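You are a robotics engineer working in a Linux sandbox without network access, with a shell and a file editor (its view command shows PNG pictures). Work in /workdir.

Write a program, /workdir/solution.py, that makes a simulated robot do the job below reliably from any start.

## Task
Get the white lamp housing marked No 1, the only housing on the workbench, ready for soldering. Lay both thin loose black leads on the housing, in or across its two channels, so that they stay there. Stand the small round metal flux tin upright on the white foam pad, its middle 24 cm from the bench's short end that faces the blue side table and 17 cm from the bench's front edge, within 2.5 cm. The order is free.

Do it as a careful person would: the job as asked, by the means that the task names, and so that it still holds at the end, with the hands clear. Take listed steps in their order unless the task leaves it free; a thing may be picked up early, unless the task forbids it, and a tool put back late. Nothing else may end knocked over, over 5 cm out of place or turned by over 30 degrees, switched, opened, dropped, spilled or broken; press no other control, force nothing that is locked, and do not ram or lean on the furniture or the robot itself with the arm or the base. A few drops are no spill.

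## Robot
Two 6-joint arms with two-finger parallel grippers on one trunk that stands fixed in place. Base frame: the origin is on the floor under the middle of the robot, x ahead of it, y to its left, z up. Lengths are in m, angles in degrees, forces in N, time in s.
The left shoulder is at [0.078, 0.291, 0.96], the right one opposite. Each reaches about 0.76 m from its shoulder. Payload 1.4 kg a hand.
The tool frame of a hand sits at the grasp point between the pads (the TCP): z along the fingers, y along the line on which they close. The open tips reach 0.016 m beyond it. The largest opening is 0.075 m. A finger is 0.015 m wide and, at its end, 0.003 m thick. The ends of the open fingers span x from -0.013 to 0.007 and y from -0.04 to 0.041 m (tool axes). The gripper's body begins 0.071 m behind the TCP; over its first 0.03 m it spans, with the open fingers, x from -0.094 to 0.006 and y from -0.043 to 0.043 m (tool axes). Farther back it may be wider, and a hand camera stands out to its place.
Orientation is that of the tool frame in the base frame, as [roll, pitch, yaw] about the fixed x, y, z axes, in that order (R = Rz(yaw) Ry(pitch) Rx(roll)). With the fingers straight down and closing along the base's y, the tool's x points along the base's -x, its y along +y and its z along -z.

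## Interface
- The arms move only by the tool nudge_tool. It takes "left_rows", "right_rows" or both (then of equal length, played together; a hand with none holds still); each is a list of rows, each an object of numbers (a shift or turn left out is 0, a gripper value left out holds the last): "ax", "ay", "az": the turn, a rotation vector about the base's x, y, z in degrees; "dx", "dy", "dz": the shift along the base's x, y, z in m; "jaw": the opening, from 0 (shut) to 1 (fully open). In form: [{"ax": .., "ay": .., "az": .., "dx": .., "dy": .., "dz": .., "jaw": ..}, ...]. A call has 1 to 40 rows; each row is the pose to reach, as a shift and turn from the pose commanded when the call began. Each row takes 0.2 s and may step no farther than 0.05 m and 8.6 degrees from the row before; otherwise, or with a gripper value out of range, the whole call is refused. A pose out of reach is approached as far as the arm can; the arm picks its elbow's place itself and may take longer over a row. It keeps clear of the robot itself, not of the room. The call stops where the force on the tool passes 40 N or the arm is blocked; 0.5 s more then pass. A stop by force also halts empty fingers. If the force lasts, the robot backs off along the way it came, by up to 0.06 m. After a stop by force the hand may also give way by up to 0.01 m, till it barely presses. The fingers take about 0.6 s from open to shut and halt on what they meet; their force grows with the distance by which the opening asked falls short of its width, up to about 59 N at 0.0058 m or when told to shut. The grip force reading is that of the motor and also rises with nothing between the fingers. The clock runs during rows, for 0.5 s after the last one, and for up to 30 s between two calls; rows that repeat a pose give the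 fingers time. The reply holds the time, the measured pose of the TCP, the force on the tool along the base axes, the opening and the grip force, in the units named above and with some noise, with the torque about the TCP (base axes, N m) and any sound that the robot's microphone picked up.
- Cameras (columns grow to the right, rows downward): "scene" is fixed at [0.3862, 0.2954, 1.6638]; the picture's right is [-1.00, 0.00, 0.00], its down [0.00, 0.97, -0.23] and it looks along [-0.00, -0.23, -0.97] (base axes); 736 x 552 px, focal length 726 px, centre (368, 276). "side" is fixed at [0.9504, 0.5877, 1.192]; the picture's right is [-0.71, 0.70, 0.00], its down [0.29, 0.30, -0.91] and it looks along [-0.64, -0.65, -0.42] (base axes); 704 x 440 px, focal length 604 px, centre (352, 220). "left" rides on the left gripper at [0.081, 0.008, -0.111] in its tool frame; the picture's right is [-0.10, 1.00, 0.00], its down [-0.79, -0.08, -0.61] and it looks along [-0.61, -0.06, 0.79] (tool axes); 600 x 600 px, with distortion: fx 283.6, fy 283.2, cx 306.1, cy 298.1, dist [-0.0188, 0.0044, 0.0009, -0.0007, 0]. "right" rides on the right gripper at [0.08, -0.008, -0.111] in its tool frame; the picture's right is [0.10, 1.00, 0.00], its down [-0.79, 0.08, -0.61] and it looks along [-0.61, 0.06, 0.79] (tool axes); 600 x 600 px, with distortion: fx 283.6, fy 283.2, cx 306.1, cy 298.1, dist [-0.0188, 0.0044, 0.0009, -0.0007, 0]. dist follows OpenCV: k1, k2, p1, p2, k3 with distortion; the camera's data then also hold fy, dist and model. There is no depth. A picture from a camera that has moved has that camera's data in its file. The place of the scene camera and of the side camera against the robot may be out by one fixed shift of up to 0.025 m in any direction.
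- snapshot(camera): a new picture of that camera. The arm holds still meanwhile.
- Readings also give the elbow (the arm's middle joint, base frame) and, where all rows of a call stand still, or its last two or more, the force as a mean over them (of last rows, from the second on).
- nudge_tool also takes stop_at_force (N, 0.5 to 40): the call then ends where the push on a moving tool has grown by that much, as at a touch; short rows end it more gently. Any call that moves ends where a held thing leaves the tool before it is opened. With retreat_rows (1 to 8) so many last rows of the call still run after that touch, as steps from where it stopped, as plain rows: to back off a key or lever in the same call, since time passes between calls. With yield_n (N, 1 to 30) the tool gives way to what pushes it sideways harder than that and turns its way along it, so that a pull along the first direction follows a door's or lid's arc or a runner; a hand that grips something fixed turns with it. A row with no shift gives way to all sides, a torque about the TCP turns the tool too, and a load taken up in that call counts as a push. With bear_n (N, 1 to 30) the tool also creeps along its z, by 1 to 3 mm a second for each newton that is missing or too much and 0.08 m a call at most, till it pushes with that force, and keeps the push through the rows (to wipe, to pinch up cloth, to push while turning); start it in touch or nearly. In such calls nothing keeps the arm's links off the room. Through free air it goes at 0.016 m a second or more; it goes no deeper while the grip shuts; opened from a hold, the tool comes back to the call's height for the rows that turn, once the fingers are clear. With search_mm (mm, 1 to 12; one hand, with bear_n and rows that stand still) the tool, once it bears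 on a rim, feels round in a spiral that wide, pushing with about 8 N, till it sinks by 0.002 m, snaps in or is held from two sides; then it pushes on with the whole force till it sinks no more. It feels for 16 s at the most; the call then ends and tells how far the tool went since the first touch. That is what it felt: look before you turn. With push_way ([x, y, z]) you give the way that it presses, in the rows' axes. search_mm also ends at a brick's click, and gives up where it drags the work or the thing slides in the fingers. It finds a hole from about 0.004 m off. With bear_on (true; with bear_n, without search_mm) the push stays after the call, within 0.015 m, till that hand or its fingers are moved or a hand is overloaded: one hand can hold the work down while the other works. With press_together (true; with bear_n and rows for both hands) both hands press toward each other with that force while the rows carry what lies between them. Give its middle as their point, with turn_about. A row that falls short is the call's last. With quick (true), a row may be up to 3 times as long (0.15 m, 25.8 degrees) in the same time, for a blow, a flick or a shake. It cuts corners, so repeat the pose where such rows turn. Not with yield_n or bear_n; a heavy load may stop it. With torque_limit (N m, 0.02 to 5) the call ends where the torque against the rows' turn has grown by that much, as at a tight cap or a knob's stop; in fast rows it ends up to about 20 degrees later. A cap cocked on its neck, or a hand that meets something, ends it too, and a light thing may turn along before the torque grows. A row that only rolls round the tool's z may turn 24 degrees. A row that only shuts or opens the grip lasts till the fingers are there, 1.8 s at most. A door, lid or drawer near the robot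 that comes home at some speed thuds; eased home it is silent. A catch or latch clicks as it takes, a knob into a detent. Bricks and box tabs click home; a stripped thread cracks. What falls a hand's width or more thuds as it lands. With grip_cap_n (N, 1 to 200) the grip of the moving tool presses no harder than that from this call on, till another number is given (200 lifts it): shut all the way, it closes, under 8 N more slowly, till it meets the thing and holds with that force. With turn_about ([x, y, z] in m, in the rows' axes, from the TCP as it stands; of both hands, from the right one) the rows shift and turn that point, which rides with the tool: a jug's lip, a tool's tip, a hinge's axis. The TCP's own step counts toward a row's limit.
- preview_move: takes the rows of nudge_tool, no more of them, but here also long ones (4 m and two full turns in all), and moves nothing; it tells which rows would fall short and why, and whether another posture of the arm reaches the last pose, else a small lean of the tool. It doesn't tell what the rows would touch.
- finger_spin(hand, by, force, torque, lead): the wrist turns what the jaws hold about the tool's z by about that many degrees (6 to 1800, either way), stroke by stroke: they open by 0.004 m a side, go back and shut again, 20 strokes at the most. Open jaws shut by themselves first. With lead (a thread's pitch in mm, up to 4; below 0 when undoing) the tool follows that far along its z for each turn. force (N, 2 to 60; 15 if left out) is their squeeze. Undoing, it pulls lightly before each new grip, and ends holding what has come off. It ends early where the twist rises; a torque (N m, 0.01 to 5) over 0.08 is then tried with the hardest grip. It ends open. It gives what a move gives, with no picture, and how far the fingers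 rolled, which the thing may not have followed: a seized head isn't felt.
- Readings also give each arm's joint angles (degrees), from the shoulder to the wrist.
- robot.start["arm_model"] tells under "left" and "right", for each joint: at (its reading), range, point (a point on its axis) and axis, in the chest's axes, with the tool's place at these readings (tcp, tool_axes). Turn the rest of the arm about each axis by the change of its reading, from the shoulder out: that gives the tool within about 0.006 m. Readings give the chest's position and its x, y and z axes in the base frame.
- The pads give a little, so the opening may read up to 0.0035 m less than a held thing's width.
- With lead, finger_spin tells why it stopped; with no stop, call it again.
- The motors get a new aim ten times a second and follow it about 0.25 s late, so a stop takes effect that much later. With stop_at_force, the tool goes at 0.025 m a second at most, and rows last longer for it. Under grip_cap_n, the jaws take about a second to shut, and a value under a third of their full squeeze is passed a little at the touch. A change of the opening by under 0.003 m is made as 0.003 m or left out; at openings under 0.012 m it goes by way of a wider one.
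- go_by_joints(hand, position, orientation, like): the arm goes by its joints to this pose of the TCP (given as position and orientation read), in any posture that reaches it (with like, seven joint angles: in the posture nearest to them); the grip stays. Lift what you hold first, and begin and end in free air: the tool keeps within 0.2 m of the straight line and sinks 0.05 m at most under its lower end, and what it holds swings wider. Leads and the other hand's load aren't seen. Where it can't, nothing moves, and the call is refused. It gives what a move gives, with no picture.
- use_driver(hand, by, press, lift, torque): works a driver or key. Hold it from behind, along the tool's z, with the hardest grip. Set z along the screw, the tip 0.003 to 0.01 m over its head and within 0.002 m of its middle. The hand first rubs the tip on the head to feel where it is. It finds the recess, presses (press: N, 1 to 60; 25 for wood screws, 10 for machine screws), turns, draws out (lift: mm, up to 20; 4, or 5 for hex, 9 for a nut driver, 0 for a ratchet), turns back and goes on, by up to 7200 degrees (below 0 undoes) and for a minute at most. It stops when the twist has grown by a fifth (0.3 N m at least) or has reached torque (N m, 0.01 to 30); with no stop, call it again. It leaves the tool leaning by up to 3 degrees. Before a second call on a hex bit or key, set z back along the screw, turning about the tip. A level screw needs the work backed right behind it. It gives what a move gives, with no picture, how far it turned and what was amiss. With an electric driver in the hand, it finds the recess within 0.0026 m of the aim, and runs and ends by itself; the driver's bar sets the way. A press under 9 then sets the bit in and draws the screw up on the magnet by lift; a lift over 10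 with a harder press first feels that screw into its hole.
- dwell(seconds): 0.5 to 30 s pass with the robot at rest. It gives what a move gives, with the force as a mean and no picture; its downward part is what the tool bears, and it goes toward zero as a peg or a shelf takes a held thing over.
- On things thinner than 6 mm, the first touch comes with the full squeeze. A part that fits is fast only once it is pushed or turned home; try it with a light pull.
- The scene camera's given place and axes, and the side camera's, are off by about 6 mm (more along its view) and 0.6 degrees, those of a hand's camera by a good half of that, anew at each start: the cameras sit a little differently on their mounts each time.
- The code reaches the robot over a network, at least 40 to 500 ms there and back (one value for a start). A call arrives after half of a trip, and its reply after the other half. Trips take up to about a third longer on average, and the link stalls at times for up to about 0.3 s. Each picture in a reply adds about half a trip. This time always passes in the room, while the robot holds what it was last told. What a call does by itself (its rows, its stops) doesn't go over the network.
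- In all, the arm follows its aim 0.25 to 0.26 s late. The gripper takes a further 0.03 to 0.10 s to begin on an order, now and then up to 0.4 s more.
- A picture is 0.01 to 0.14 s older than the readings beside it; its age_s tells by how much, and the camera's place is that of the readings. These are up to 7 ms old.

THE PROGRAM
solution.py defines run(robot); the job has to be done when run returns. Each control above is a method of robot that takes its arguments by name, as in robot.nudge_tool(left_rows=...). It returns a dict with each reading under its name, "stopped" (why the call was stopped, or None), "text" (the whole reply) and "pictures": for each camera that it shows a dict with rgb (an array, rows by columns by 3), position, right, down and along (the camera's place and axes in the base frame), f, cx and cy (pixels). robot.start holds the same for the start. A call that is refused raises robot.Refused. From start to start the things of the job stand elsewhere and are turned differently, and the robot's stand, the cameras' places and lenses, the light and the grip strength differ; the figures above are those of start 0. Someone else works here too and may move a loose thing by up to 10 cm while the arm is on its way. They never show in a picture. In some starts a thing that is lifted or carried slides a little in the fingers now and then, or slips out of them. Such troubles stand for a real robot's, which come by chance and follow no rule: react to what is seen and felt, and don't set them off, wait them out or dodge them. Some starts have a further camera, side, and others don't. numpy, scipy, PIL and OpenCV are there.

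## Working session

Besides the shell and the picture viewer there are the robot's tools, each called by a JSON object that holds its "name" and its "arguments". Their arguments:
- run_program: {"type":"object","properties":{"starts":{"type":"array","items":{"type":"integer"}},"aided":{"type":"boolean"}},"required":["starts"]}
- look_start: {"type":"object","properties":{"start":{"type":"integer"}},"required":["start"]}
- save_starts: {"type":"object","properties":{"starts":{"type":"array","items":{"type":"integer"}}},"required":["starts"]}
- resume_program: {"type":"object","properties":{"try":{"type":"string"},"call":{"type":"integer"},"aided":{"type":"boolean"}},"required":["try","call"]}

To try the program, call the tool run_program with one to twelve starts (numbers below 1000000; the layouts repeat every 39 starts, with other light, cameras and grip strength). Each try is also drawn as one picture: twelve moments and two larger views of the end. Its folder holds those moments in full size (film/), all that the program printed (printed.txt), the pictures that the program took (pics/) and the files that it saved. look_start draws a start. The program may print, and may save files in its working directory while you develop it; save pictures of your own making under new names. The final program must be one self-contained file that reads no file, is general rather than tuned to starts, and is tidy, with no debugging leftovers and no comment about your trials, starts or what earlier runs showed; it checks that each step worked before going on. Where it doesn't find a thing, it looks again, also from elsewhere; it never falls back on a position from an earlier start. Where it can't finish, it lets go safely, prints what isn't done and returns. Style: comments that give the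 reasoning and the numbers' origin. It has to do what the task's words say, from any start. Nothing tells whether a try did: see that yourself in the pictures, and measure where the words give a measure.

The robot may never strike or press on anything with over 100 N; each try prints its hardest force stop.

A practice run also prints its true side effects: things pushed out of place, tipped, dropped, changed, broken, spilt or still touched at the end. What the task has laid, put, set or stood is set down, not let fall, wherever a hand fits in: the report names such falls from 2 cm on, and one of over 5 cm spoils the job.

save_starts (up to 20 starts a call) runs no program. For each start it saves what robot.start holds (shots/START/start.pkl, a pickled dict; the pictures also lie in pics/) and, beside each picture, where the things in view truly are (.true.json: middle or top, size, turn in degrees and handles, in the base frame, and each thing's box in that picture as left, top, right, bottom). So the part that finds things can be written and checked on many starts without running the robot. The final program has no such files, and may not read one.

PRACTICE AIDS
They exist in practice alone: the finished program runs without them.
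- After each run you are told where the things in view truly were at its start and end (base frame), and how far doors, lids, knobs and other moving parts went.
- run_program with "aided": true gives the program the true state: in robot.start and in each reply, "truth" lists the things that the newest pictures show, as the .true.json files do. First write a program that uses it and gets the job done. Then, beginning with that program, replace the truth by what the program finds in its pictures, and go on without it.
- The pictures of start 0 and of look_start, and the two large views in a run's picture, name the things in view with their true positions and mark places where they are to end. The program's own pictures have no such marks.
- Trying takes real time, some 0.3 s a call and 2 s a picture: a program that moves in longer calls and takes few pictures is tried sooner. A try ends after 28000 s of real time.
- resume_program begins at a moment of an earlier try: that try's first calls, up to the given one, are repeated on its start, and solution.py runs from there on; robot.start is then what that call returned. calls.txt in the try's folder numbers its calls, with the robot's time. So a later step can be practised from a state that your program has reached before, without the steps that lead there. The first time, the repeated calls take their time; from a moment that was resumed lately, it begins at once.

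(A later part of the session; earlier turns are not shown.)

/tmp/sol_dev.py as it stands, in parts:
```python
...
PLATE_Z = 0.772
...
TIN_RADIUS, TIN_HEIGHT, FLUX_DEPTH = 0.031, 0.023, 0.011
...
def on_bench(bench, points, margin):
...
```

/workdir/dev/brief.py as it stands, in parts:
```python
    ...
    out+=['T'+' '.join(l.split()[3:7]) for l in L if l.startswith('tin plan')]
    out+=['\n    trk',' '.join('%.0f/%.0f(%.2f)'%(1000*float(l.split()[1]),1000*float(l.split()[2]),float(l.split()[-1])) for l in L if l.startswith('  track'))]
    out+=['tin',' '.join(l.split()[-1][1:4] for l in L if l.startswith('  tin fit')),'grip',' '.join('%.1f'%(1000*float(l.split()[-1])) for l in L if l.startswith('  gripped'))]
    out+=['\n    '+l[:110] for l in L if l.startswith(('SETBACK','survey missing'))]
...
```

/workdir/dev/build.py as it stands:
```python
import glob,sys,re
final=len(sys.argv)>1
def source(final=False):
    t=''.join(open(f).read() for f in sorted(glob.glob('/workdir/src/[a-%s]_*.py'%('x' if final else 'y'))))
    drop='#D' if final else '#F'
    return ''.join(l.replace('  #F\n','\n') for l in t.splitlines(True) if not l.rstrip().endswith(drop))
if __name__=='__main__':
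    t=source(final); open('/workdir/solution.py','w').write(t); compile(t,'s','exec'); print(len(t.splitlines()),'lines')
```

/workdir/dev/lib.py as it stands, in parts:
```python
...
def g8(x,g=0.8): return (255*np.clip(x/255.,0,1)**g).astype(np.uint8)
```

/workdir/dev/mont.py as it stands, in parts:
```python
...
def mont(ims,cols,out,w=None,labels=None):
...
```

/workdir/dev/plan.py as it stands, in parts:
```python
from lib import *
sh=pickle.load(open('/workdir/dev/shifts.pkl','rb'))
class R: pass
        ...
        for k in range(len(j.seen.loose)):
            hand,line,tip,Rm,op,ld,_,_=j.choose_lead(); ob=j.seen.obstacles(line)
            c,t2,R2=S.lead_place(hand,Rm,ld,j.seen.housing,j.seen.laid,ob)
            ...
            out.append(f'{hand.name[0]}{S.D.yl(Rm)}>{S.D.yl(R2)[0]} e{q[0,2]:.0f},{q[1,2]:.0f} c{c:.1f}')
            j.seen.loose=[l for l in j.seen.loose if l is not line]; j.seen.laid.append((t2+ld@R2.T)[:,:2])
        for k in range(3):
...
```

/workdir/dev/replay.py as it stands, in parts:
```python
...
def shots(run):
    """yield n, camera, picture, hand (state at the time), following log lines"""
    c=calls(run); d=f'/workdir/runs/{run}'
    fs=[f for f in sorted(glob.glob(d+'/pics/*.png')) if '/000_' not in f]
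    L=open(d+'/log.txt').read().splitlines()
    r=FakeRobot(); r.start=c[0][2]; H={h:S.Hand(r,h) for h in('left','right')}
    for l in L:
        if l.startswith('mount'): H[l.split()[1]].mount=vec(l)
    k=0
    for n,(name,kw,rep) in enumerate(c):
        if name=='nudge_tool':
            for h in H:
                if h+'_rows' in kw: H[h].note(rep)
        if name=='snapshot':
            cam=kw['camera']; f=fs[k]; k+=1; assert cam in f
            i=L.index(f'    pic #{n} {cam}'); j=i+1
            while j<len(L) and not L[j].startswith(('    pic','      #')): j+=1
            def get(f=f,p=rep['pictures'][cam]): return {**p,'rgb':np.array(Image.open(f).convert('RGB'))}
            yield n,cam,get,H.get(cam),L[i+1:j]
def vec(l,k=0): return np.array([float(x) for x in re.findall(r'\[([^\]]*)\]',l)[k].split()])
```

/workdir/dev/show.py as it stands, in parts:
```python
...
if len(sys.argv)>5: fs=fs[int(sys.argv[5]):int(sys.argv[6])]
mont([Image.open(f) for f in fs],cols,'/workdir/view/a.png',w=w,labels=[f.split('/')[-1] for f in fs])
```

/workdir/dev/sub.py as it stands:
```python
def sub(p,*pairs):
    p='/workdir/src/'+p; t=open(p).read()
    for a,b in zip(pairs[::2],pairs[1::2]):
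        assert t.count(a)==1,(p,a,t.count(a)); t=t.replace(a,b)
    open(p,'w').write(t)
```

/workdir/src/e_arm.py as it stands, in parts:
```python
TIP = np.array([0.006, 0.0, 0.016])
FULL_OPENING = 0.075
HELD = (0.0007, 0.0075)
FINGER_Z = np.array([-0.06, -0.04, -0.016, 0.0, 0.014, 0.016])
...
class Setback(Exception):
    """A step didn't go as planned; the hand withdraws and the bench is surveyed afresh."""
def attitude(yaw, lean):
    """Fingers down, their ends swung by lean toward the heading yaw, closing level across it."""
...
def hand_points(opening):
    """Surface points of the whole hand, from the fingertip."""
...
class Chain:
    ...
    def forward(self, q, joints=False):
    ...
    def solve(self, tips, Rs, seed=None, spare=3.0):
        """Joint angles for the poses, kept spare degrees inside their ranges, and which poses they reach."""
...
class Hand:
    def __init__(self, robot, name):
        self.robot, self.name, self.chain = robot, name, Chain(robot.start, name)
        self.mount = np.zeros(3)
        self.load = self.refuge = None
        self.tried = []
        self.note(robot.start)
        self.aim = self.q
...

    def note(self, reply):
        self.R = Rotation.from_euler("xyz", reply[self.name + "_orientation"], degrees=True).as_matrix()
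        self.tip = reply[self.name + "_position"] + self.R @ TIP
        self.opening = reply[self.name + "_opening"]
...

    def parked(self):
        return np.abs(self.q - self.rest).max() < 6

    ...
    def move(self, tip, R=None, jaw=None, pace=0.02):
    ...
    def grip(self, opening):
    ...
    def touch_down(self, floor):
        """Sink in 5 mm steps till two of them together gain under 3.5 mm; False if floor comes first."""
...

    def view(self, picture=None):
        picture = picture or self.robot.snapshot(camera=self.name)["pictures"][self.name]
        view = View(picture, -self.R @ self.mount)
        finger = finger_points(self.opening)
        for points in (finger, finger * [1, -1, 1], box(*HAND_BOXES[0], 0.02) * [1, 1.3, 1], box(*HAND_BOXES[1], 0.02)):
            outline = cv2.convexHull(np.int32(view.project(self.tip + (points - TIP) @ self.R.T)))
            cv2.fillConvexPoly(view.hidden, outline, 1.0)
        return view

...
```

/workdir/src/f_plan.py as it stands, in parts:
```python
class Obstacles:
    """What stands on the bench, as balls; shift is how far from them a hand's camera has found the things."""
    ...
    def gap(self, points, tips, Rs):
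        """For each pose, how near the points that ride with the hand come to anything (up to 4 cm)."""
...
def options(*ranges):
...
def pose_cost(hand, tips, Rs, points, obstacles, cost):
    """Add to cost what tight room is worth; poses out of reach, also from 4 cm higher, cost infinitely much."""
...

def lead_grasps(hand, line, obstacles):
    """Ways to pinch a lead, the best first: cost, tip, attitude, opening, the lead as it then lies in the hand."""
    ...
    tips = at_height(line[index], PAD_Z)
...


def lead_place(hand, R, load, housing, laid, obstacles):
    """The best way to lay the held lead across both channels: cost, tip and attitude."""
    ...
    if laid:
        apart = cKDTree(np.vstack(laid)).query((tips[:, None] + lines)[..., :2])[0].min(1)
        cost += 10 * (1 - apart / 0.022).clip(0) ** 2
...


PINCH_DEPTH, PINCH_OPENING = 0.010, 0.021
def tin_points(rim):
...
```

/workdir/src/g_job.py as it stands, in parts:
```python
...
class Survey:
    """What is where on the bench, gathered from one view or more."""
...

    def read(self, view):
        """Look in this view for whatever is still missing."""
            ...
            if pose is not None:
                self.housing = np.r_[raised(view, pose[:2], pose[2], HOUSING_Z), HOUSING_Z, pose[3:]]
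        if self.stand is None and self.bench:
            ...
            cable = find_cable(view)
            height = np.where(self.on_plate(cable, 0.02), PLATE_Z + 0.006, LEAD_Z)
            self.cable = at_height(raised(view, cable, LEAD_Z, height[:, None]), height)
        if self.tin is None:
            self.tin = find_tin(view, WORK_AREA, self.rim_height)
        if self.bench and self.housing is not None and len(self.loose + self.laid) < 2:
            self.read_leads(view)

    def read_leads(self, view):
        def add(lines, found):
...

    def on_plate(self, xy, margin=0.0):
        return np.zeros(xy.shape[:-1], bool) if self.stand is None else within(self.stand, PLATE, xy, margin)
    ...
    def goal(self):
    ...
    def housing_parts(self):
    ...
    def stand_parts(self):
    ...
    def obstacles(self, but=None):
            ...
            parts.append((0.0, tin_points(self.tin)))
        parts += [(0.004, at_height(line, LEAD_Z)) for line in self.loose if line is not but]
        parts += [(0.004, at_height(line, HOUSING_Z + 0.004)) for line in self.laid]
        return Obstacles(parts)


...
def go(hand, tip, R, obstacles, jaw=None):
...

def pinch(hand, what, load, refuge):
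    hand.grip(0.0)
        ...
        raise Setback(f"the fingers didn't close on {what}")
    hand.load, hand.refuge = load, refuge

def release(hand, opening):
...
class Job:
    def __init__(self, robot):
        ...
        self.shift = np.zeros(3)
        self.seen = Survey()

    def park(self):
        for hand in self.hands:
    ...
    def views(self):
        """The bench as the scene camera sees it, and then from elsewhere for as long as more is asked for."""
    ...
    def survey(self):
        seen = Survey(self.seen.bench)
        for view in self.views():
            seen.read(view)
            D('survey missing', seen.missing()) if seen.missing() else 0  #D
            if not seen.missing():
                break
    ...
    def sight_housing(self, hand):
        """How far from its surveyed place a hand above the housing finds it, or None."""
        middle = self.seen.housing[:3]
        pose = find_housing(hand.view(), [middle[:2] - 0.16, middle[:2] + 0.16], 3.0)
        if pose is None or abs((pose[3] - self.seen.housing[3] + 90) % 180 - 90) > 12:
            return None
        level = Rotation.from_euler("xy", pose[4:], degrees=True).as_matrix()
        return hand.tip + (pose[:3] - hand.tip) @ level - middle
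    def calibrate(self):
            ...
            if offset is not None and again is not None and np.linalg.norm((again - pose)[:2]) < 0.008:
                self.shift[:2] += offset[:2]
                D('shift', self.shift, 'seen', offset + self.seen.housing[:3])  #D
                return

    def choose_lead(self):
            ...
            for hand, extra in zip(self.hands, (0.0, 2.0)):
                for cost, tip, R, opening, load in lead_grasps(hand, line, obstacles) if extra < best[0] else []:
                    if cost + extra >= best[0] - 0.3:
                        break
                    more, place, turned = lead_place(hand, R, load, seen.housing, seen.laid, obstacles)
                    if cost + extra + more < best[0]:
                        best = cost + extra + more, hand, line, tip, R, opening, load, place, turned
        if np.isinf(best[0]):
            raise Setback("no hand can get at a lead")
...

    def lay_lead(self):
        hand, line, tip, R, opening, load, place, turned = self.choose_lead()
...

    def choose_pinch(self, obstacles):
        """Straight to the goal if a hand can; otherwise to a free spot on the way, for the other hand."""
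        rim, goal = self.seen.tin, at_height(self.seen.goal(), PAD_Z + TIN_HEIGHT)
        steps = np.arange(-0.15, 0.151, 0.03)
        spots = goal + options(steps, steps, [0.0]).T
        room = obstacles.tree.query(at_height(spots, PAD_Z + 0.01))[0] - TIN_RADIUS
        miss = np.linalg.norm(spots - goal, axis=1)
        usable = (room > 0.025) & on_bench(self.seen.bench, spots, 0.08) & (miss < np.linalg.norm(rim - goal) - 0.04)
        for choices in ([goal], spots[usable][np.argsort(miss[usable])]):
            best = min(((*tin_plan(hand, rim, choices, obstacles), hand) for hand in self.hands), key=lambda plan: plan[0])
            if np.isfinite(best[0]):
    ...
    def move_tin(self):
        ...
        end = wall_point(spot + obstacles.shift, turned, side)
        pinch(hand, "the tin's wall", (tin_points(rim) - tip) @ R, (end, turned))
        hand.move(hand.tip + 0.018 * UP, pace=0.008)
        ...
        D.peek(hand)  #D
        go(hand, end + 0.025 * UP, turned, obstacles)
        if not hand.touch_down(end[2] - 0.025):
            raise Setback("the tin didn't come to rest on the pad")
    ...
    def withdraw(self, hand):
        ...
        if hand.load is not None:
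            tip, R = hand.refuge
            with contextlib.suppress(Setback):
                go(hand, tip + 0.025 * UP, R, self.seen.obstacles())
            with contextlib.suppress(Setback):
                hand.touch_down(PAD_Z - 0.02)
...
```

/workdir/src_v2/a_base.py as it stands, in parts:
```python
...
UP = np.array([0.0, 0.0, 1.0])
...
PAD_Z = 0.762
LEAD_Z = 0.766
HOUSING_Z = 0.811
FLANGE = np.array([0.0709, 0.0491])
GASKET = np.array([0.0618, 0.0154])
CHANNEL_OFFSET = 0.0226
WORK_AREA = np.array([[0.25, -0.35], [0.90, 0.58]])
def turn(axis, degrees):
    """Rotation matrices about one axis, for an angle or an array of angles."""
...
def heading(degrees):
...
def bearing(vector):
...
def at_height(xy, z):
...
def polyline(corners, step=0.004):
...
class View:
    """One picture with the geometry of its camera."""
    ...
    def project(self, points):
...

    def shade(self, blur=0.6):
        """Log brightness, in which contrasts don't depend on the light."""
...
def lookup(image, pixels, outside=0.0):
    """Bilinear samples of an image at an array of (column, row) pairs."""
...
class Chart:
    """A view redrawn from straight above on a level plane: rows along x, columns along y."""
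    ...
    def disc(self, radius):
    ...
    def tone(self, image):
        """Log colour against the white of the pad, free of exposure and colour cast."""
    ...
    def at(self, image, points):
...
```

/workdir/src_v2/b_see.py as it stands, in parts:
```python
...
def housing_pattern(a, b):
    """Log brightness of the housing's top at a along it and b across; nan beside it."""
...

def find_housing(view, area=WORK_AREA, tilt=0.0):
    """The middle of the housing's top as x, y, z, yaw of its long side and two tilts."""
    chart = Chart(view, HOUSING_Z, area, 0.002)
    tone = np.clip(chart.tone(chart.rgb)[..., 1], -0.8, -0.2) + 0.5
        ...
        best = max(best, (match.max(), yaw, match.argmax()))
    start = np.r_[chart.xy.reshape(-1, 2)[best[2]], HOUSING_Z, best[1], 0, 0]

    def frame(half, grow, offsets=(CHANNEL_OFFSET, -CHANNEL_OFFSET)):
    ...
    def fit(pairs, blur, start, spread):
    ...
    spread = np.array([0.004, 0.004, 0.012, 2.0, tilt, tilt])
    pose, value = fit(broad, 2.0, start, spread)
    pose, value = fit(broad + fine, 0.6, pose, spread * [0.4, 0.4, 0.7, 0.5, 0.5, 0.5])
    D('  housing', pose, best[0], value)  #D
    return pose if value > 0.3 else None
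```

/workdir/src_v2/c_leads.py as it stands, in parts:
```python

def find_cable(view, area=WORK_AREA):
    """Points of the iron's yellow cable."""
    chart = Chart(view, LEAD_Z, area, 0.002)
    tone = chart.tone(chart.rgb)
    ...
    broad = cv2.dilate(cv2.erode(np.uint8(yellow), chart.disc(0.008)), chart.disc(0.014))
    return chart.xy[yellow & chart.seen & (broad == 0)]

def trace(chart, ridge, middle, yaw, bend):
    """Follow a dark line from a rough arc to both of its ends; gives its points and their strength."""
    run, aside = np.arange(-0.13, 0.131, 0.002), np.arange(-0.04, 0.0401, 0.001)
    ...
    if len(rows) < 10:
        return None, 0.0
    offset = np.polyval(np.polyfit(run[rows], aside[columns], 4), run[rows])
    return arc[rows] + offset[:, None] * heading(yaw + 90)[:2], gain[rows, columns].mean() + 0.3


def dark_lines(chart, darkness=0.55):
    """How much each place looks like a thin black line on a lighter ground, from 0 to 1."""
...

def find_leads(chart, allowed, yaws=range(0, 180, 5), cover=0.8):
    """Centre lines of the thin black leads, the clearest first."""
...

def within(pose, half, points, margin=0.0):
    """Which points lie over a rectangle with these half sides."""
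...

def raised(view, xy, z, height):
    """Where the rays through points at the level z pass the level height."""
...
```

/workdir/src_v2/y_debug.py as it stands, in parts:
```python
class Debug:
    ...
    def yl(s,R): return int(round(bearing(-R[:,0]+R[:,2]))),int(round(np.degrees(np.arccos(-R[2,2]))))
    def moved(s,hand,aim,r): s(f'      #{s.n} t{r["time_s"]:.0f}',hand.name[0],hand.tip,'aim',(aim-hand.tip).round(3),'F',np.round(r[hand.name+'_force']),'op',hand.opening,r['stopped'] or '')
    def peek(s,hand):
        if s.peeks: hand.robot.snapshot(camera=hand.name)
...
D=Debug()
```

```bash
cd /workdir && grep -h "^survey housing" runs/016_*/log.txt | grep "loose ()" | python3 -c "
import sys,re,numpy as np
for l in sys.stdin:
    v=[np.array([float(x) for x in g.split()]) for g in re.findall(r'\[([^\]]*)\]',l)]
    d=(v[1][:2]-v[2])*1000
    if np.abs(d).max()<20: print(d.round(),((v[2]-v[0][:2]-[0.12,0.216])*1000).round(),end=' | ')
"; python3 - <<'E'
import sys; sys.path.insert(0,'/workdir/dev')
from sub import sub
sub('a_base.py',
'''HOUSING_Z = 0.811
''','''HOUSING_Z = 0.811
LAID_Z = HOUSING_Z + 0.004
''',
'''    def shade(self''','''    def outline(self, points):
        """A mask of the picture's part that a convex body with these points covers."""
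        return cv2.fillConvexPoly(np.zeros_like(self.hidden), cv2.convexHull(np.int32(self.project(points))), 1.0)

    def shade(self''')
sub('b_see.py',
'''def find_housing(view, area=WORK_AREA, tilt=0.0):
    """The middle of the housing's top as x, y, z, yaw of its long side and two tilts."""
''','''def find_housing(view, area=WORK_AREA, tilt=0.0, expected=None):
    """The middle of the housing's top as x, y, z, yaw of its long side and two tilts."""
''',
'''    start = np.r_[chart.xy.reshape(-1, 2)[best[2]], HOUSING_Z, best[1], 0, 0]
''','''    guesses = [np.r_[chart.xy.reshape(-1, 2)[best[2]], HOUSING_Z, best[1], 0, 0], expected]
''',
'''    pose, value = fit(broad, 2.0, start, spread)
    pose, value = fit(broad + fine, 0.6, pose, spread * [0.4, 0.4, 0.7, 0.5, 0.5, 0.5])
''','''    rough = [fit(broad, 2.0, guess, spread)[0] for guess in guesses if guess is not None]
    pose, value = max((fit(broad + fine, 0.6, pose, spread * [0.4, 0.4, 0.7, 0.5, 0.5, 0.5]) for pose in rough),
                      key=lambda found: found[1])
''')
t=open('/workdir/src/c_leads.py').read()
a=t.index('def find_leads'); b=t.index('def within')
new='''def new_lines(chart, before):
    """How much each place looks like a thin line that an earlier chart doesn't have, from 0 to 1."""
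    darker = cv2.GaussianBlur((before.tone(before.matt) - chart.tone(chart.matt))[..., 1], (0, 0), 0.7).clip(0)
    return np.clip((darker - cv2.morphologyEx(darker, cv2.MORPH_OPEN, chart.disc(0.007)) - 0.1) / 0.3, 0, 1)


def find_leads(chart, ridge, faint, yaws=range(0, 180, 5), cover=0.8):
    """Centre lines of the leads, the clearest first: spotted on the map ridge, traced on the map faint."""
    D.ridge = chart, ridge.copy()  #D
    ridge, run, leads = ridge.copy(), np.linspace(-0.05, 0.05, 26), []
    for _ in range(4):
        broad, seeds = cv2.dilate(ridge, chart.disc(0.002)), chart.xy[::2, ::2][ridge[::2, ::2] > 0.5]
        if not len(seeds):
            break
        best = (0.0,)
        for yaw, bend in itertools.product(yaws, (-6, -3, 0, 3, 6)):
            shape = run[:, None] * heading(yaw)[:2] + (bend * run ** 2 / 2)[:, None] * heading(yaw + 90)[:2]
            share = chart.at(broad, seeds[:, None] + shape).mean(1)
            best = max(best, (share.max(), share.argmax(), yaw, bend))
        D('  lead candidate', best[0], seeds[best[1]])  #D
        line = trace(chart, faint, seeds[best[1]], *best[2:]) if best[0] > cover else None
        if line is None:
            break
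        D('    strength', 'length', np.linalg.norm(line[-1] - line[0]))  #D
        if 0.075 < np.linalg.norm(line[-1] - line[0]) < 0.19:
            leads.append(at_height(line, chart.z))
        near = np.zeros(ridge.shape, np.uint8)
        cv2.polylines(near, [np.int32((line - chart.low)[:, ::-1] / chart.pitch)], False, 1, 9)
        ridge[near > 0] = 0
    return leads


def track_lead(view, line, about, aside, lengthwise):
    """How far a lead lies from its expected line, judged mostly near its point about; None if it isn't there."""
    weight = 0.3 + np.exp(-(np.linalg.norm(line - about, axis=1) / 0.03) ** 2)
    line = raised(view, line, about[2])
    chart = Chart(view, about[2], [about - 0.16, about + 0.16])
    ridge, seen = dark_lines(chart, 0.4), ndimage.binary_erosion(chart.seen, iterations=5)
    along, across = heading(bearing(line[-1] - line[0]) + np.array([0.0, 90.0]))
    a, b, twist = options(np.linspace(-lengthwise, lengthwise, 13), np.linspace(-aside, aside, 61), range(-10, 11, 2))
    shifts = a[:, None] * along + b[:, None] * across
    lines = about + shifts[:, None] + (line - about) @ turn(UP, twist).transpose(0, 2, 1)
    match = chart.at(np.where(seen, cv2.GaussianBlur(ridge, (0, 0), 1.5), 0.4), lines) @ weight / weight.sum()
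    best = (match - 50 * (shifts ** 2).sum(1)).argmax()
    visible = weight * chart.at(seen, lines[best][None])[0] / weight.sum()
    found = chart.at(cv2.dilate(ridge, chart.disc(0.005)), lines[best][None])[0]
    D('  track', a[best], b[best], twist[best], 'seen', visible.sum(), 'cover', found @ visible / (visible.sum() + 1e-9))  #D
    D.line = lines[best]  #D
    return shifts[best] if visible.sum() > 0.25 and found @ visible > 0.7 * visible.sum() else None


def held_end(view, tip, toward):
    """The end of a held lead that points to the hand's camera, and whether it is sure to be the end."""
    chart = Chart(view, tip[2], [tip - 0.16, tip + 0.16])
    ridge, run = dark_lines(chart, 0.4), np.linspace(0.008, 0.03, 12)[:, None]
    yaws = bearing(toward) + np.arange(-35, 36, 2.5)
    yaw = yaws[chart.at(ridge, tip + run * heading(yaws)[:, None]).mean(1).argmax()]
    line = trace(chart, ridge, (tip + 0.02 * heading(yaw))[:2], yaw, 0)
    if line is None:
        return tip, False
    beyond = line[-1] + np.linspace(0.004, 0.012, 5)[:, None] * heading(bearing(line[-1] - line[-8]))[:2]
    clear = chart.at(chart.seen * (chart.tone(chart.matt)[..., 1] > -0.5), beyond[None])
    D.line = at_height(line, tip[2])  #D
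    return at_height(line[-1], tip[2]), clear.min() > 0.9


'''
t=t[:a]+new+t[b:]
a=t.index('def raised')
t=t[:a]+'''def raised(view, points, height):
    """Where the rays from the camera through the points pass the level height."""
    rays = points - view.position
    return view.position + rays * ((height - view.position[2]) / rays[..., 2])[..., None]
'''
t=t.replace("gives its points and their strength","gives its points, or None")
t=t.replace("        return None, 0.0\n","        return None\n").replace(", gain[rows, columns].mean() + 0.3\n","\n")
t=t.replace('''

def find_cable''','''

LEAD_LENGTH = 0.14


def find_cable''').replace("return chart.xy[yellow & chart.seen & (broad == 0)]","return at_height(chart.xy[yellow & chart.seen & (broad == 0)], LEAD_Z)")
open('/workdir/src/c_leads.py','w').write(t)

sub('e_arm.py',
'''        self.mount = np.zeros(3)
        self.load = self.refuge = None
''','''        self.mount, self.bias = np.zeros(3), np.zeros(3)
        self.load = self.grasp = None
''',
'''reply[self.name + "_position"] + self.R @ TIP''','''reply[self.name + "_position"] + self.R @ TIP - self.bias''',
'''    def parked(self):''','''    def correct(self, bias):
        """Take an offset out of all positions that the arm reads."""
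        self.bias, self.tip = self.bias + bias, self.tip - bias
        self.chain.points, self.chain.tip = self.chain.points - bias, self.chain.tip - bias

    def parked(self):''',
'''    def view(self, picture=None):
        picture = picture or self.robot.snapshot(camera=self.name)["pictures"][self.name]
        view = View(picture, -self.R @ self.mount)
''','''    def view(self):
        view = View(self.robot.snapshot(camera=self.name)["pictures"][self.name], -self.R @ self.mount - self.bias)
''',
'''            outline = cv2.convexHull(np.int32(view.project(self.tip + (points - TIP) @ self.R.T)))
            cv2.fillConvexPoly(view.hidden, outline, 1.0)
''','''            view.hidden = np.maximum(view.hidden, view.outline(self.tip + (points - TIP) @ self.R.T))
''',
'''FULL_OPENING = 0.075
''','''CAMERA = np.array([0.081, 0.0, -0.111])
FULL_OPENING = 0.075
''')
t=open('/workdir/src/f_plan.py').read()
a=t.index('def lead_grasps'); b=t.index('def lead_place')
t=t[:a]+'''def held_lead(R, end):
    """A pinched lead in the tool's axes: from its end on the camera's side through the tip and on along the jaws."""
    onward = -heading(bearing(R[:, 0])) * max(LEAD_LENGTH - np.linalg.norm(end), 0.0)
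    return (polyline([end, np.zeros(3), onward]) + 0.002 * UP) @ R


def lead_grasps(hand, line, housing, obstacles):
    """Ways to pinch a lead, the best first: cost, tip, attitude, opening, and the end on the camera's side."""
    shift, sense, skew, lean = options(range(-18, 19, 6), (0, 180), range(-60, 61, 15), range(10, 46, 7))
    index = np.int32(len(line) // 2 + shift).clip(4, len(line) - 5)
    tips = line[index] - (LEAD_Z - PAD_Z) * UP
    yaws = bearing(line[index + 4] - line[index - 4]) + sense + skew
    Rs, openings = attitude(yaws, lean), 0.026 + 0.0003 * np.abs(skew)
    ends = -heading(yaws) * (LEAD_LENGTH / 2 + np.where(sense, -0.002, 0.002) * shift)[:, None]
    sight = obstacles.gap(np.linspace(0.25, 1, 8)[:, None] * (CAMERA - TIP), tips + 0.02 * UP, Rs)
    cost = (shift / 12) ** 2 + (skew / 25) ** 2 + ((lean - 17) / 20) ** 2 + 4 * (1 - sight / 0.02).clip(0, 1)
    judged = tips + 0.018 * UP * within(housing, FLANGE, tips, -0.012)[:, None]
    for opening in np.unique(openings):
        some = openings == opening
        cost[some] = pose_cost(hand, judged[some], Rs[some], hand_points(opening), obstacles, cost[some])
    return [(cost[k], tips[k], Rs[k], openings[k], ends[k]) for k in np.argsort(cost)[:40] if np.isfinite(cost[k])]


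'''+t[b:]
t=t.replace("apart = cKDTree(np.vstack(laid)).query((tips[:, None] + lines)[..., :2])[0].min(1)","apart = cKDTree(np.vstack(laid)[:, :2]).query((tips[:, None] + lines)[..., :2])[0].min(1)")
t+='''

def refuge(hand, spots, obstacles):
    """Tip and attitude that set the hand's load down on the first of the spots with room for it, or None."""
    index, swing = options(range(len(spots)), range(-120, 121, 30))
    Rs = turn(UP, swing) @ hand.grasp
    loads = hand.load @ Rs.transpose(0, 2, 1)
    tips = at_height(spots[np.int32(index)] - loads.mean(1), PAD_Z - loads[..., 2].min(1))
    points = np.vstack([hand_points(PINCH_OPENING), hand.load])
    cost = pose_cost(hand, tips + 0.01 * UP, Rs, points, obstacles, 0.1 * index + (swing / 90) ** 2)
    return (tips[cost.argmin()], Rs[cost.argmin()]) if np.isfinite(cost.min()) else None
'''
open('/workdir/src/f_plan.py','w').write(t)

t=open('/workdir/src/g_job.py').read()
a=t.index('    def read_leads'); b=t.index('    def on_plate')
t=t[:a]+'''    def read_leads(self, view, before):
        chart = Chart(view, LAID_Z, [self.housing[:2] - 0.13, self.housing[:2] + 0.13])
        band = within(self.housing, np.array([GASKET[0] - 0.005, 0.09]), chart.xy)
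        lines = find_leads(chart, dark_lines(chart) * band, dark_lines(chart, 0.25) * band,
                           self.housing[3] + np.arange(35, 146, 5), 0.6)
        lines = [line for line in lines if within(self.housing, FLANGE, line.mean(0), -0.012)]
        chart = Chart(view, LEAD_Z)
        floor = at_height(chart.xy, LEAD_Z)
        if before is not None:
            top = raised(view, floor, HOUSING_Z)
            pattern = housing_pattern(*np.moveaxis((top - self.housing[:3]) @ turn(UP, self.housing[3]), -1, 0)[:2])
            gaskets = cv2.morphologyEx(np.uint8(pattern < 0), cv2.MORPH_GRADIENT, chart.disc(0.003))
            fresh = new_lines(chart, Chart(before, LEAD_Z)) * on_bench(self.bench, chart.xy, -0.06)
            fresh = np.where(gaskets, fresh.clip(max=0.3), fresh)
            lines += find_leads(chart, fresh, fresh, cover=0.6)
        solid = sum(view.outline(np.vstack([points for _, points in parts]))
                    for parts in (self.housing_parts(), self.stand_parts()[:-1]) if parts)
        clear = (cv2.dilate(lookup(solid, view.project(floor)), chart.disc(0.004)) == 0) & on_bench(self.bench, chart.xy, 0.012)
        lines += find_leads(chart, dark_lines(chart) * clear, dark_lines(chart, 0.25) * clear)
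        leads = []
        for line in lines:
            seen = view.project(line)
            if all(np.percentile(cKDTree(view.project(other)).query(seen)[0], 40) > 3 for other in leads):
                leads.append(self.drape(view, line))
        laid = [line for line in leads if self.spans(line)]
        self.laid = max(self.laid, laid[:2], key=len)
        self.loose = max(self.loose, [line for line in leads if not self.spans(line)], key=len)[:2 - len(self.laid)]

    def drape(self, view, line):
        """A traced line at its true heights: on the pad, the plate or the housing, or sloping down from that."""
        top = raised(view, line, LAID_Z)
        over = within(self.housing, FLANGE, top)
        height = LEAD_Z + (PLATE_Z - PAD_Z) * self.on_plate(raised(view, line, PLATE_Z))
        if over.any():
            height = np.maximum(height, LAID_Z - 0.5 * cKDTree(top[over]).query(top)[0])
        return raised(view, line, height)

    def spans(self, line):
        """Whether a lead lies across both channels, with its weight well on the housing."""
        across = (line - self.housing[:3]) @ heading(self.housing[3] + 90)
        middle = line[np.abs(across).argmin()]
        return across.min() < -0.035 and across.max() > 0.035 and within(self.housing, FLANGE, middle, -0.008)

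'''+t[b:]
open('/workdir/src/g_job.py','w').write(t)
sub('g_job.py',
'def read(self, view):','def read(self, view, before=None):',
'np.r_[raised(view, pose[:2], pose[2], HOUSING_Z), HOUSING_Z, pose[3:]]','np.r_[raised(view, pose[:3], HOUSING_Z), pose[3:]]',
'''            height = np.where(self.on_plate(cable, 0.02), PLATE_Z + 0.006, LEAD_Z)
            self.cable = at_height(raised(view, cable, LEAD_Z, height[:, None]), height)
''','''            self.cable = raised(view, cable, np.where(self.on_plate(cable, 0.02), PLATE_Z + 0.006, LEAD_Z))
''',
'self.read_leads(view)','self.read_leads(view, before)',
'''        parts += [(0.004, at_height(line, LEAD_Z)) for line in self.loose if line is not but]
        parts += [(0.004, at_height(line, HOUSING_Z + 0.004)) for line in self.laid]
        return Obstacles(parts)
''','''        return Obstacles(parts + [(0.004, line) for line in self.loose + self.laid if line is not but])

    def spots(self):
        """Places on the pad round the tin's goal, at the height of its rim, the nearest first."""
        steps = np.arange(-0.15, 0.151, 0.03)
        grid = options(steps, steps, [0.0]).T
        spots = at_height(self.goal(), PAD_Z + TIN_HEIGHT) + grid[np.argsort(np.linalg.norm(grid, axis=1))]
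        return spots[on_bench(self.bench, spots, 0.08)]
''',
'def pinch(hand, what, load, refuge):','def pinch(hand, what, load, R):',
'hand.load, hand.refuge = load, refuge','hand.load, hand.grasp = load, R',
'''        self.seen = Survey()

''','''        self.seen, self.first = Survey(), None

''',
'''        for view in self.views():
            seen.read(view)
''','''        for view in self.views():
            seen.read(view, self.first if self.first and np.allclose(view.position, self.first.position) else None)
            self.first = self.first or view
''',
'''[middle[:2] - 0.16, middle[:2] + 0.16], 3.0)''','''[middle[:2] - 0.16, middle[:2] + 0.16], 3.0, self.seen.housing)''',
'''                self.shift[:2] += offset[:2]
''','''                self.shift[:2] += offset[:2]
                hand.correct(0.7 * offset[2] * UP)
''',
'''                for cost, tip, R, opening, load in lead_grasps(hand, line, obstacles) if extra < best[0] else []:
                    if cost + extra >= best[0] - 0.3:
                        break
                    more, place, turned = lead_place(hand, R, load, seen.housing, seen.laid, obstacles)
                    if cost + extra + more < best[0]:
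                        best = cost + extra + more, hand, line, tip, R, opening, load, place, turned
''','''                for cost, tip, R, opening, end in lead_grasps(hand, line, seen.housing, obstacles) if extra < best[0] else []:
                    if cost + extra >= best[0] - 0.3:
                        break
                    cost += extra + lead_place(hand, R, held_lead(R, end), seen.housing, seen.laid, obstacles)[0]
                    if cost < best[0]:
                        best = cost, hand, line, tip, R, opening, end
''',
'''        steps = np.arange(-0.15, 0.151, 0.03)
        spots = goal + options(steps, steps, [0.0]).T
        room = obstacles.tree.query(at_height(spots, PAD_Z + 0.01))[0] - TIN_RADIUS
        miss = np.linalg.norm(spots - goal, axis=1)
        usable = (room > 0.025) & on_bench(self.seen.bench, spots, 0.08) & (miss < np.linalg.norm(rim - goal) - 0.04)
        for choices in ([goal], spots[usable][np.argsort(miss[usable])]):
''','''        spots = self.seen.spots()
        room = obstacles.tree.query(at_height(spots, PAD_Z + 0.01))[0] - TIN_RADIUS
        nearer = np.linalg.norm(spots - goal, axis=1) < np.linalg.norm(rim - goal) - 0.04
        for choices in ([goal], spots[nearer & (room > 0.025)]):
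''',
'''(tin_points(rim) - tip) @ R, (end, turned))''','''(tin_points(rim) - tip) @ R, R)''',
'''            tip, R = hand.refuge
            with contextlib.suppress(Setback):
                go(hand, tip + 0.025 * UP, R, self.seen.obstacles())
''','''            obstacles = self.seen.obstacles()
            place = refuge(hand, self.seen.spots(), obstacles)
            if place:
                with contextlib.suppress(Setback):
                    go(hand, place[0] + 0.025 * UP, place[1], obstacles)
''')
t=open('/workdir/src/g_job.py').read()
a=t.index('    def lay_lead'); b=t.index('    def choose_pinch')
t=t[:a]+'''    def pick_lead(self, hand, line, tip, R, opening, end):
        go(hand, tip + 0.065 * UP, R, self.seen.obstacles(line), opening)
        for aside, lengthwise, height in ((0.04, 0.03, 0.024), (0.012, 0.01, 0.013)):
            view = hand.view()
            if line[:, 2].max() < HOUSING_Z:
                view.hidden += view.outline(self.seen.housing_parts()[0][1])
            shift = track_lead(view, line, tip + (LEAD_Z - PAD_Z) * UP, aside, lengthwise)
            D.draw(view, 'trk')  #D
            if shift is None:
                raise Setback("the lead isn't where it was")
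            tip, line = tip + shift, line + shift
            hand.move(tip + height * UP, R, pace=0.012)
        hand.touch_down(tip[2] - 0.02)
        pinch(hand, "a lead", held_lead(R, end), R)
        hand.move(hand.tip + 0.02 * UP, pace=0.01)
        hand.move(at_height(hand.tip, max(hand.tip[2], HOUSING_Z + 0.04)))
        view = hand.view()
        found, sure = held_end(view, hand.tip, end)
        D.draw(view, 'end')  #D
        D('  held end', np.linalg.norm(found - hand.tip), sure, 'planned', np.linalg.norm(end))  #D
        if sure or np.linalg.norm(found - hand.tip) > np.linalg.norm(end):
            end = found - hand.tip
            hand.load = held_lead(R, end)
        if abs(np.linalg.norm(end) - LEAD_LENGTH / 2) > (0.045 if sure else 0.02) and (sure or np.linalg.norm(end) > LEAD_LENGTH / 2):
            raise Setback("the lead is held too near its end")

    def lay_lead(self):
        hand, line, tip, R, opening, end = self.choose_lead()
        hand.tried.append((tip, R))
        self.pick_lead(hand, line, tip, R, opening, end)
        obstacles = self.seen.obstacles(line)
        cost, tip, R = lead_place(hand, R, hand.load, self.seen.housing, self.seen.laid, obstacles)
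        D('place plan', cost, tip, D.yl(R))  #D
        if np.isinf(cost):
            raise Setback("the lead can't be laid as it is held")
        D.drop(hand, 'lead', tip + 0.04 * UP, R, obstacles)  #D
        go(hand, tip + 0.04 * UP, R, obstacles)
        offset = self.sight_housing(hand)
        D('  offset', offset)  #D
        if offset is None or np.linalg.norm(offset) > 0.025:
            raise Setback("the housing isn't where it was")
        hand.move(tip + offset + 0.015 * UP, R, pace=0.012)
        if not hand.touch_down(tip[2] + offset[2] - 0.02):
            raise Setback("the lead didn't come to rest on the housing")
        release(hand, 0.016)
        hand.tried.pop()

'''+t[b:]
t=t.replace('''        go(hand, end + 0.025 * UP, turned, obstacles)
''','''        D.drop(hand, 'tin', end + 0.025 * UP, turned, obstacles)  #D
        go(hand, end + 0.025 * UP, turned, obstacles)
''')
open('/workdir/src/g_job.py','w').write(t)
sub('y_debug.py','''    def peek(s''','''    line=None; drops={}
    def draw(s,view,tag):
        if not s.f or s.line is None: return
        im=np.uint8(255*(view.rgb/255)**0.7*(1-0.3*view.hidden.clip(0,1)[...,None]))
        for p in view.project(s.line[::2]): cv2.circle(im,tuple(np.int32(p.round())),1,(0,255,0),-1)
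        cv2.imwrite(f'o_{s.n:03d}_{tag}.jpg',im[:420,:,::-1]); s.line=None
    def drop(s,hand,kind,tip,R,obstacles):
        if not s.drops.get(kind): return
        lo,hi=s.drops[kind].pop(0)
        if hi==0: return
        share=np.random.default_rng(int(abs(hand.tip[0])*1e7)).uniform(lo,hi)
        q=hand.q+share*(hand.chain.solve(tip,R)[0][0]-hand.q); (t,),(r,)=hand.chain.forward(q[None])
        go(hand,at_height(t,max(hand.tip[2],tip[2]) if kind=='lead' else hand.tip[2]),r,obstacles)
        s('FORCED DROP',kind,share,hand.tip); hand.load=None; hand.grip(0.025); raise Setback('forced drop %s %.2f'%(kind,share))
    def peek(s''')
E
python3 dev/build.py; sed -i 's/hand,line,tip,Rm,op,ld,_,_=j.choose_lead()/hand,line,tip,Rm,op,e=j.choose_lead(); ld=S.held_lead(Rm,e)/; s/j.seen.laid.append((t2+ld@R2.T)\[:,:2\])/j.seen.laid.append(t2+ld@R2.T)/' dev/plan.py; python3 dev/plan.py 0 10 28 15 | cut -c1-170
```

```text
[ 0. -9.] [-1.  0.] | [ 6. -5.] [-2.  1.] | [2. 2.] [-1. -1.] | [ 4. -6.] [-2.  0.] | [-3. -1.] [-2. -1.] | [  3. -11.] [-4.  2.] | [ 4. -8.] [ 2. -1.] | [ 4. -7.] [ 3. -6.] | [ 2. -3.] [-2.  2.] | [ 6. -4.] [-0. -3.] | [ 5. -0.] [-6. -2.] | [ 5. -4.] [-0. -1.] | 1264 lines
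0 [0. 0.] [] l(21, 24)>1 e58,54 c0.2 l(-6, 17)>1 e67,58 c0.0 Tr1(42, 49)>27 [ 0.   -0.03] Tl1(36, 19)>36 [0. 0.] 9s
10 [ 0.05 -0.05] [] l(-67, 38)>1 e53,57 c0.3 l(49, 31)>1 e66,52 c2.2 Tr1(42, 49)>27 [ 0.   -0.03] Tl-1(-42, 31)>-42 [0. 0.] 13s
28 [0. 0.] [] l(-52, 17)>2 e74,58 c0.3 l(23, 38)>2 e62,83 c0.0 Tr1(36, 49)>51 [0. 0.] 7s
15 [0.05 0.05] [] l(-85, 24)>1 e73,53 c0.2 l(16, 38)>1 e47,92 c0.0 Tr1(48, 49)>33 [-0.06 -0.06] Tl1(24, 22)>24 [0. 0.] 11s
```

```bash
cd /workdir && python3 - <<'E'
import sys; sys.path.insert(0,'/workdir/dev')
from sub import sub
sub('g_job.py','''        if abs(np.linalg.norm(end) - LEAD_LENGTH / 2) > (0.045 if sure else 0.02) and (sure or np.linalg.norm(end) > LEAD_LENGTH / 2):
''','''        if not 0.025 < np.linalg.norm(end) < 0.09:
''')
E
cat > dev/resurvey.py <<'E'
# usage: resurvey.py RUNGLOB [draw indices] : redo the surveys of recorded runs
from replay import *
ims=[]
for d in sorted(sum([glob.glob('/workdir/runs/'+g) for g in sys.argv[1].split(',')],[])):
    run=d.split('/')[-1]
    L=open(d+'/log.txt').read().splitlines(); sh=vec([l for l in L if l.startswith('shift')][0])
    gs=[g for n,cam,g,h,l in shots(run) if cam=='scene'][2:]
    first=None; bench=None; out=[]
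    for k,g in enumerate(gs):
        v=S.View(g(),sh); s=S.Survey(bench); t0=time.time(); s.read(v,first); first=first or v; bench=s.bench
        out.append(f'{len(s.laid)}+{len(s.loose)}'+''.join('(%.0f,z%.0f)'%(1000*np.linalg.norm(l[-1]-l[0]),1000*(l[:,2].max()-.766)) for l in s.loose)+('' if s.tin is not None else ' NOTIN'))
        if len(sys.argv)>2 and (sys.argv[2]=='all' or str(k) in sys.argv[2].split(',')):
            im=cv2.resize(g8(v.rgb,0.7),None,fx=2,fy=2,interpolation=cv2.INTER_CUBIC)
            for ls,c in ((s.laid,(0,255,0)),(s.loose,(255,0,0))):
                for l in ls:
                    for p in v.project(l[::3]): cv2.circle(im,tuple(np.int32(2*p+0.5)),1,c,-1)
            c=np.int32(2*v.project(s.housing[:3]+[0.04,0.06,0])); im=np.pad(im,((250,250),(250,250),(0,0)))
            cv2.putText(im,f'{run[9:]}:{k}',(c[0]+10,c[1]+25),0,0.7,(255,255,0),2)
            ims.append(Image.fromarray(im[c[1]:c[1]+500,c[0]:c[0]+500]))
    print(run,*out,'%.1fs'%(time.time()-t0),flush=True)
if ims: mont(ims,min(4,len(ims)),'/workdir/view/a.png',w=400)
E
python3 dev/resurvey.py '016_*'
```

```text
016_start100 0+2(128,z0)(140,z0) 1+1(128,z0) 2+0 2+0 2+0 3.2s
016_start101 0+2(141,z0)(116,z0) 1+1(141,z0) 2+0 2+0 2+0 4.8s
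016_start102 0+2(140,z0)(126,z0) 1+1(140,z0) 2+0 2+0 2+0 3.8s
016_start103 0+2(140,z0)(128,z0) 1+1(128,z0) 2+0 2+0 3.9s
016_start104 0+2(138,z0)(128,z0) 0+2(141,z0)(128,z0) 1+1(100,z0) 2+0 2+0 2.8s
016_start105 0+2(137,z0)(124,z0) 1+1(139,z0) 1+1(114,z0) 1+1(107,z49) 1+1(107,z49) 4.1s
016_start106 0+2(141,z0)(128,z0) 1+1(141,z0) 2+0 2+0 3.5s
016_start107 0+2(140,z0)(128,z0) 1+1(128,z0) 2+0 2+0 4.5s
016_start108 0+2(128,z0)(143,z0) 1+1(128,z0) 2+0 2+0 3.9s
016_start109 0+2(130,z0)(142,z0) 1+1(142,z0) 2+0 2+0 4.1s
016_start17 0+2(142,z0)(128,z0) 1+1(142,z0) 2+0 2+0 3.9s
016_start28 0+2(143,z0)(128,z0) 1+1(143,z0) 1+1(143,z0) 1+1(131,z0) 2+0 2+0 4.0s
```

```bash
cd /workdir && python3 - <<'E'
import sys; sys.path.insert(0,'/workdir/dev')
from sub import sub
sub('g_job.py','''        lines = [line for line in lines if within(self.housing, FLANGE, line.mean(0), -0.012)]
''','''        upper, lower = [line for line in lines if within(self.housing, FLANGE, line.mean(0), -0.012)], []
''','lines += find_leads(chart, fresh','lower += find_leads(chart, fresh','lines += find_leads(chart, dark_lines(chart) * clear','lower += find_leads(chart, dark_lines(chart) * clear',
'''        for line in lines:
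            seen''','''        for line in upper + sorted(lower, key=len, reverse=True):
            seen''')
E
python3 dev/build.py; echo "
D.drops={'lead':[(0.55,1.0),(0,0),(0.55,1.0)],'tin':[(0.05,0.6)]}" >> solution.py
cat > dev/ov.py <<'E'
import sys,glob
sys.path.insert(0,'/workdir/dev')
from mont import mont
from PIL import Image
# usage: ov.py RUNGLOB tag cols width [first last]
fs=sorted(sum([glob.glob(f'/workdir/runs/{g}/o_*{sys.argv[2]}*.jpg') for g in sys.argv[1].split(',')],[]))
if len(sys.argv)>5: fs=fs[int(sys.argv[5]):int(sys.argv[6])]
mont([Image.open(f) for f in fs],int(sys.argv[3]),'/workdir/view/a.png',w=int(sys.argv[4]),labels=[f.split('/')[-2][9:]+f.split('/')[-1][1:-4] for f in fs])
E
python3 - <<'E'
t=open('/workdir/dev/brief.py').read()
t=t.replace("    out+=['\\n    '+l[:110]","    out+=['end',' '.join('%.0f%s/%.0f'%(1000*float(l.split()[2]),'' if 'True' in l else '?',1000*float(l.split()[-1])) for l in L if l.startswith('  held end'))]\n    out+=['\\n    '+l[:110]")
open('/workdir/dev/brief.py','w').write(t)
E
```

```text
1264 lines
```

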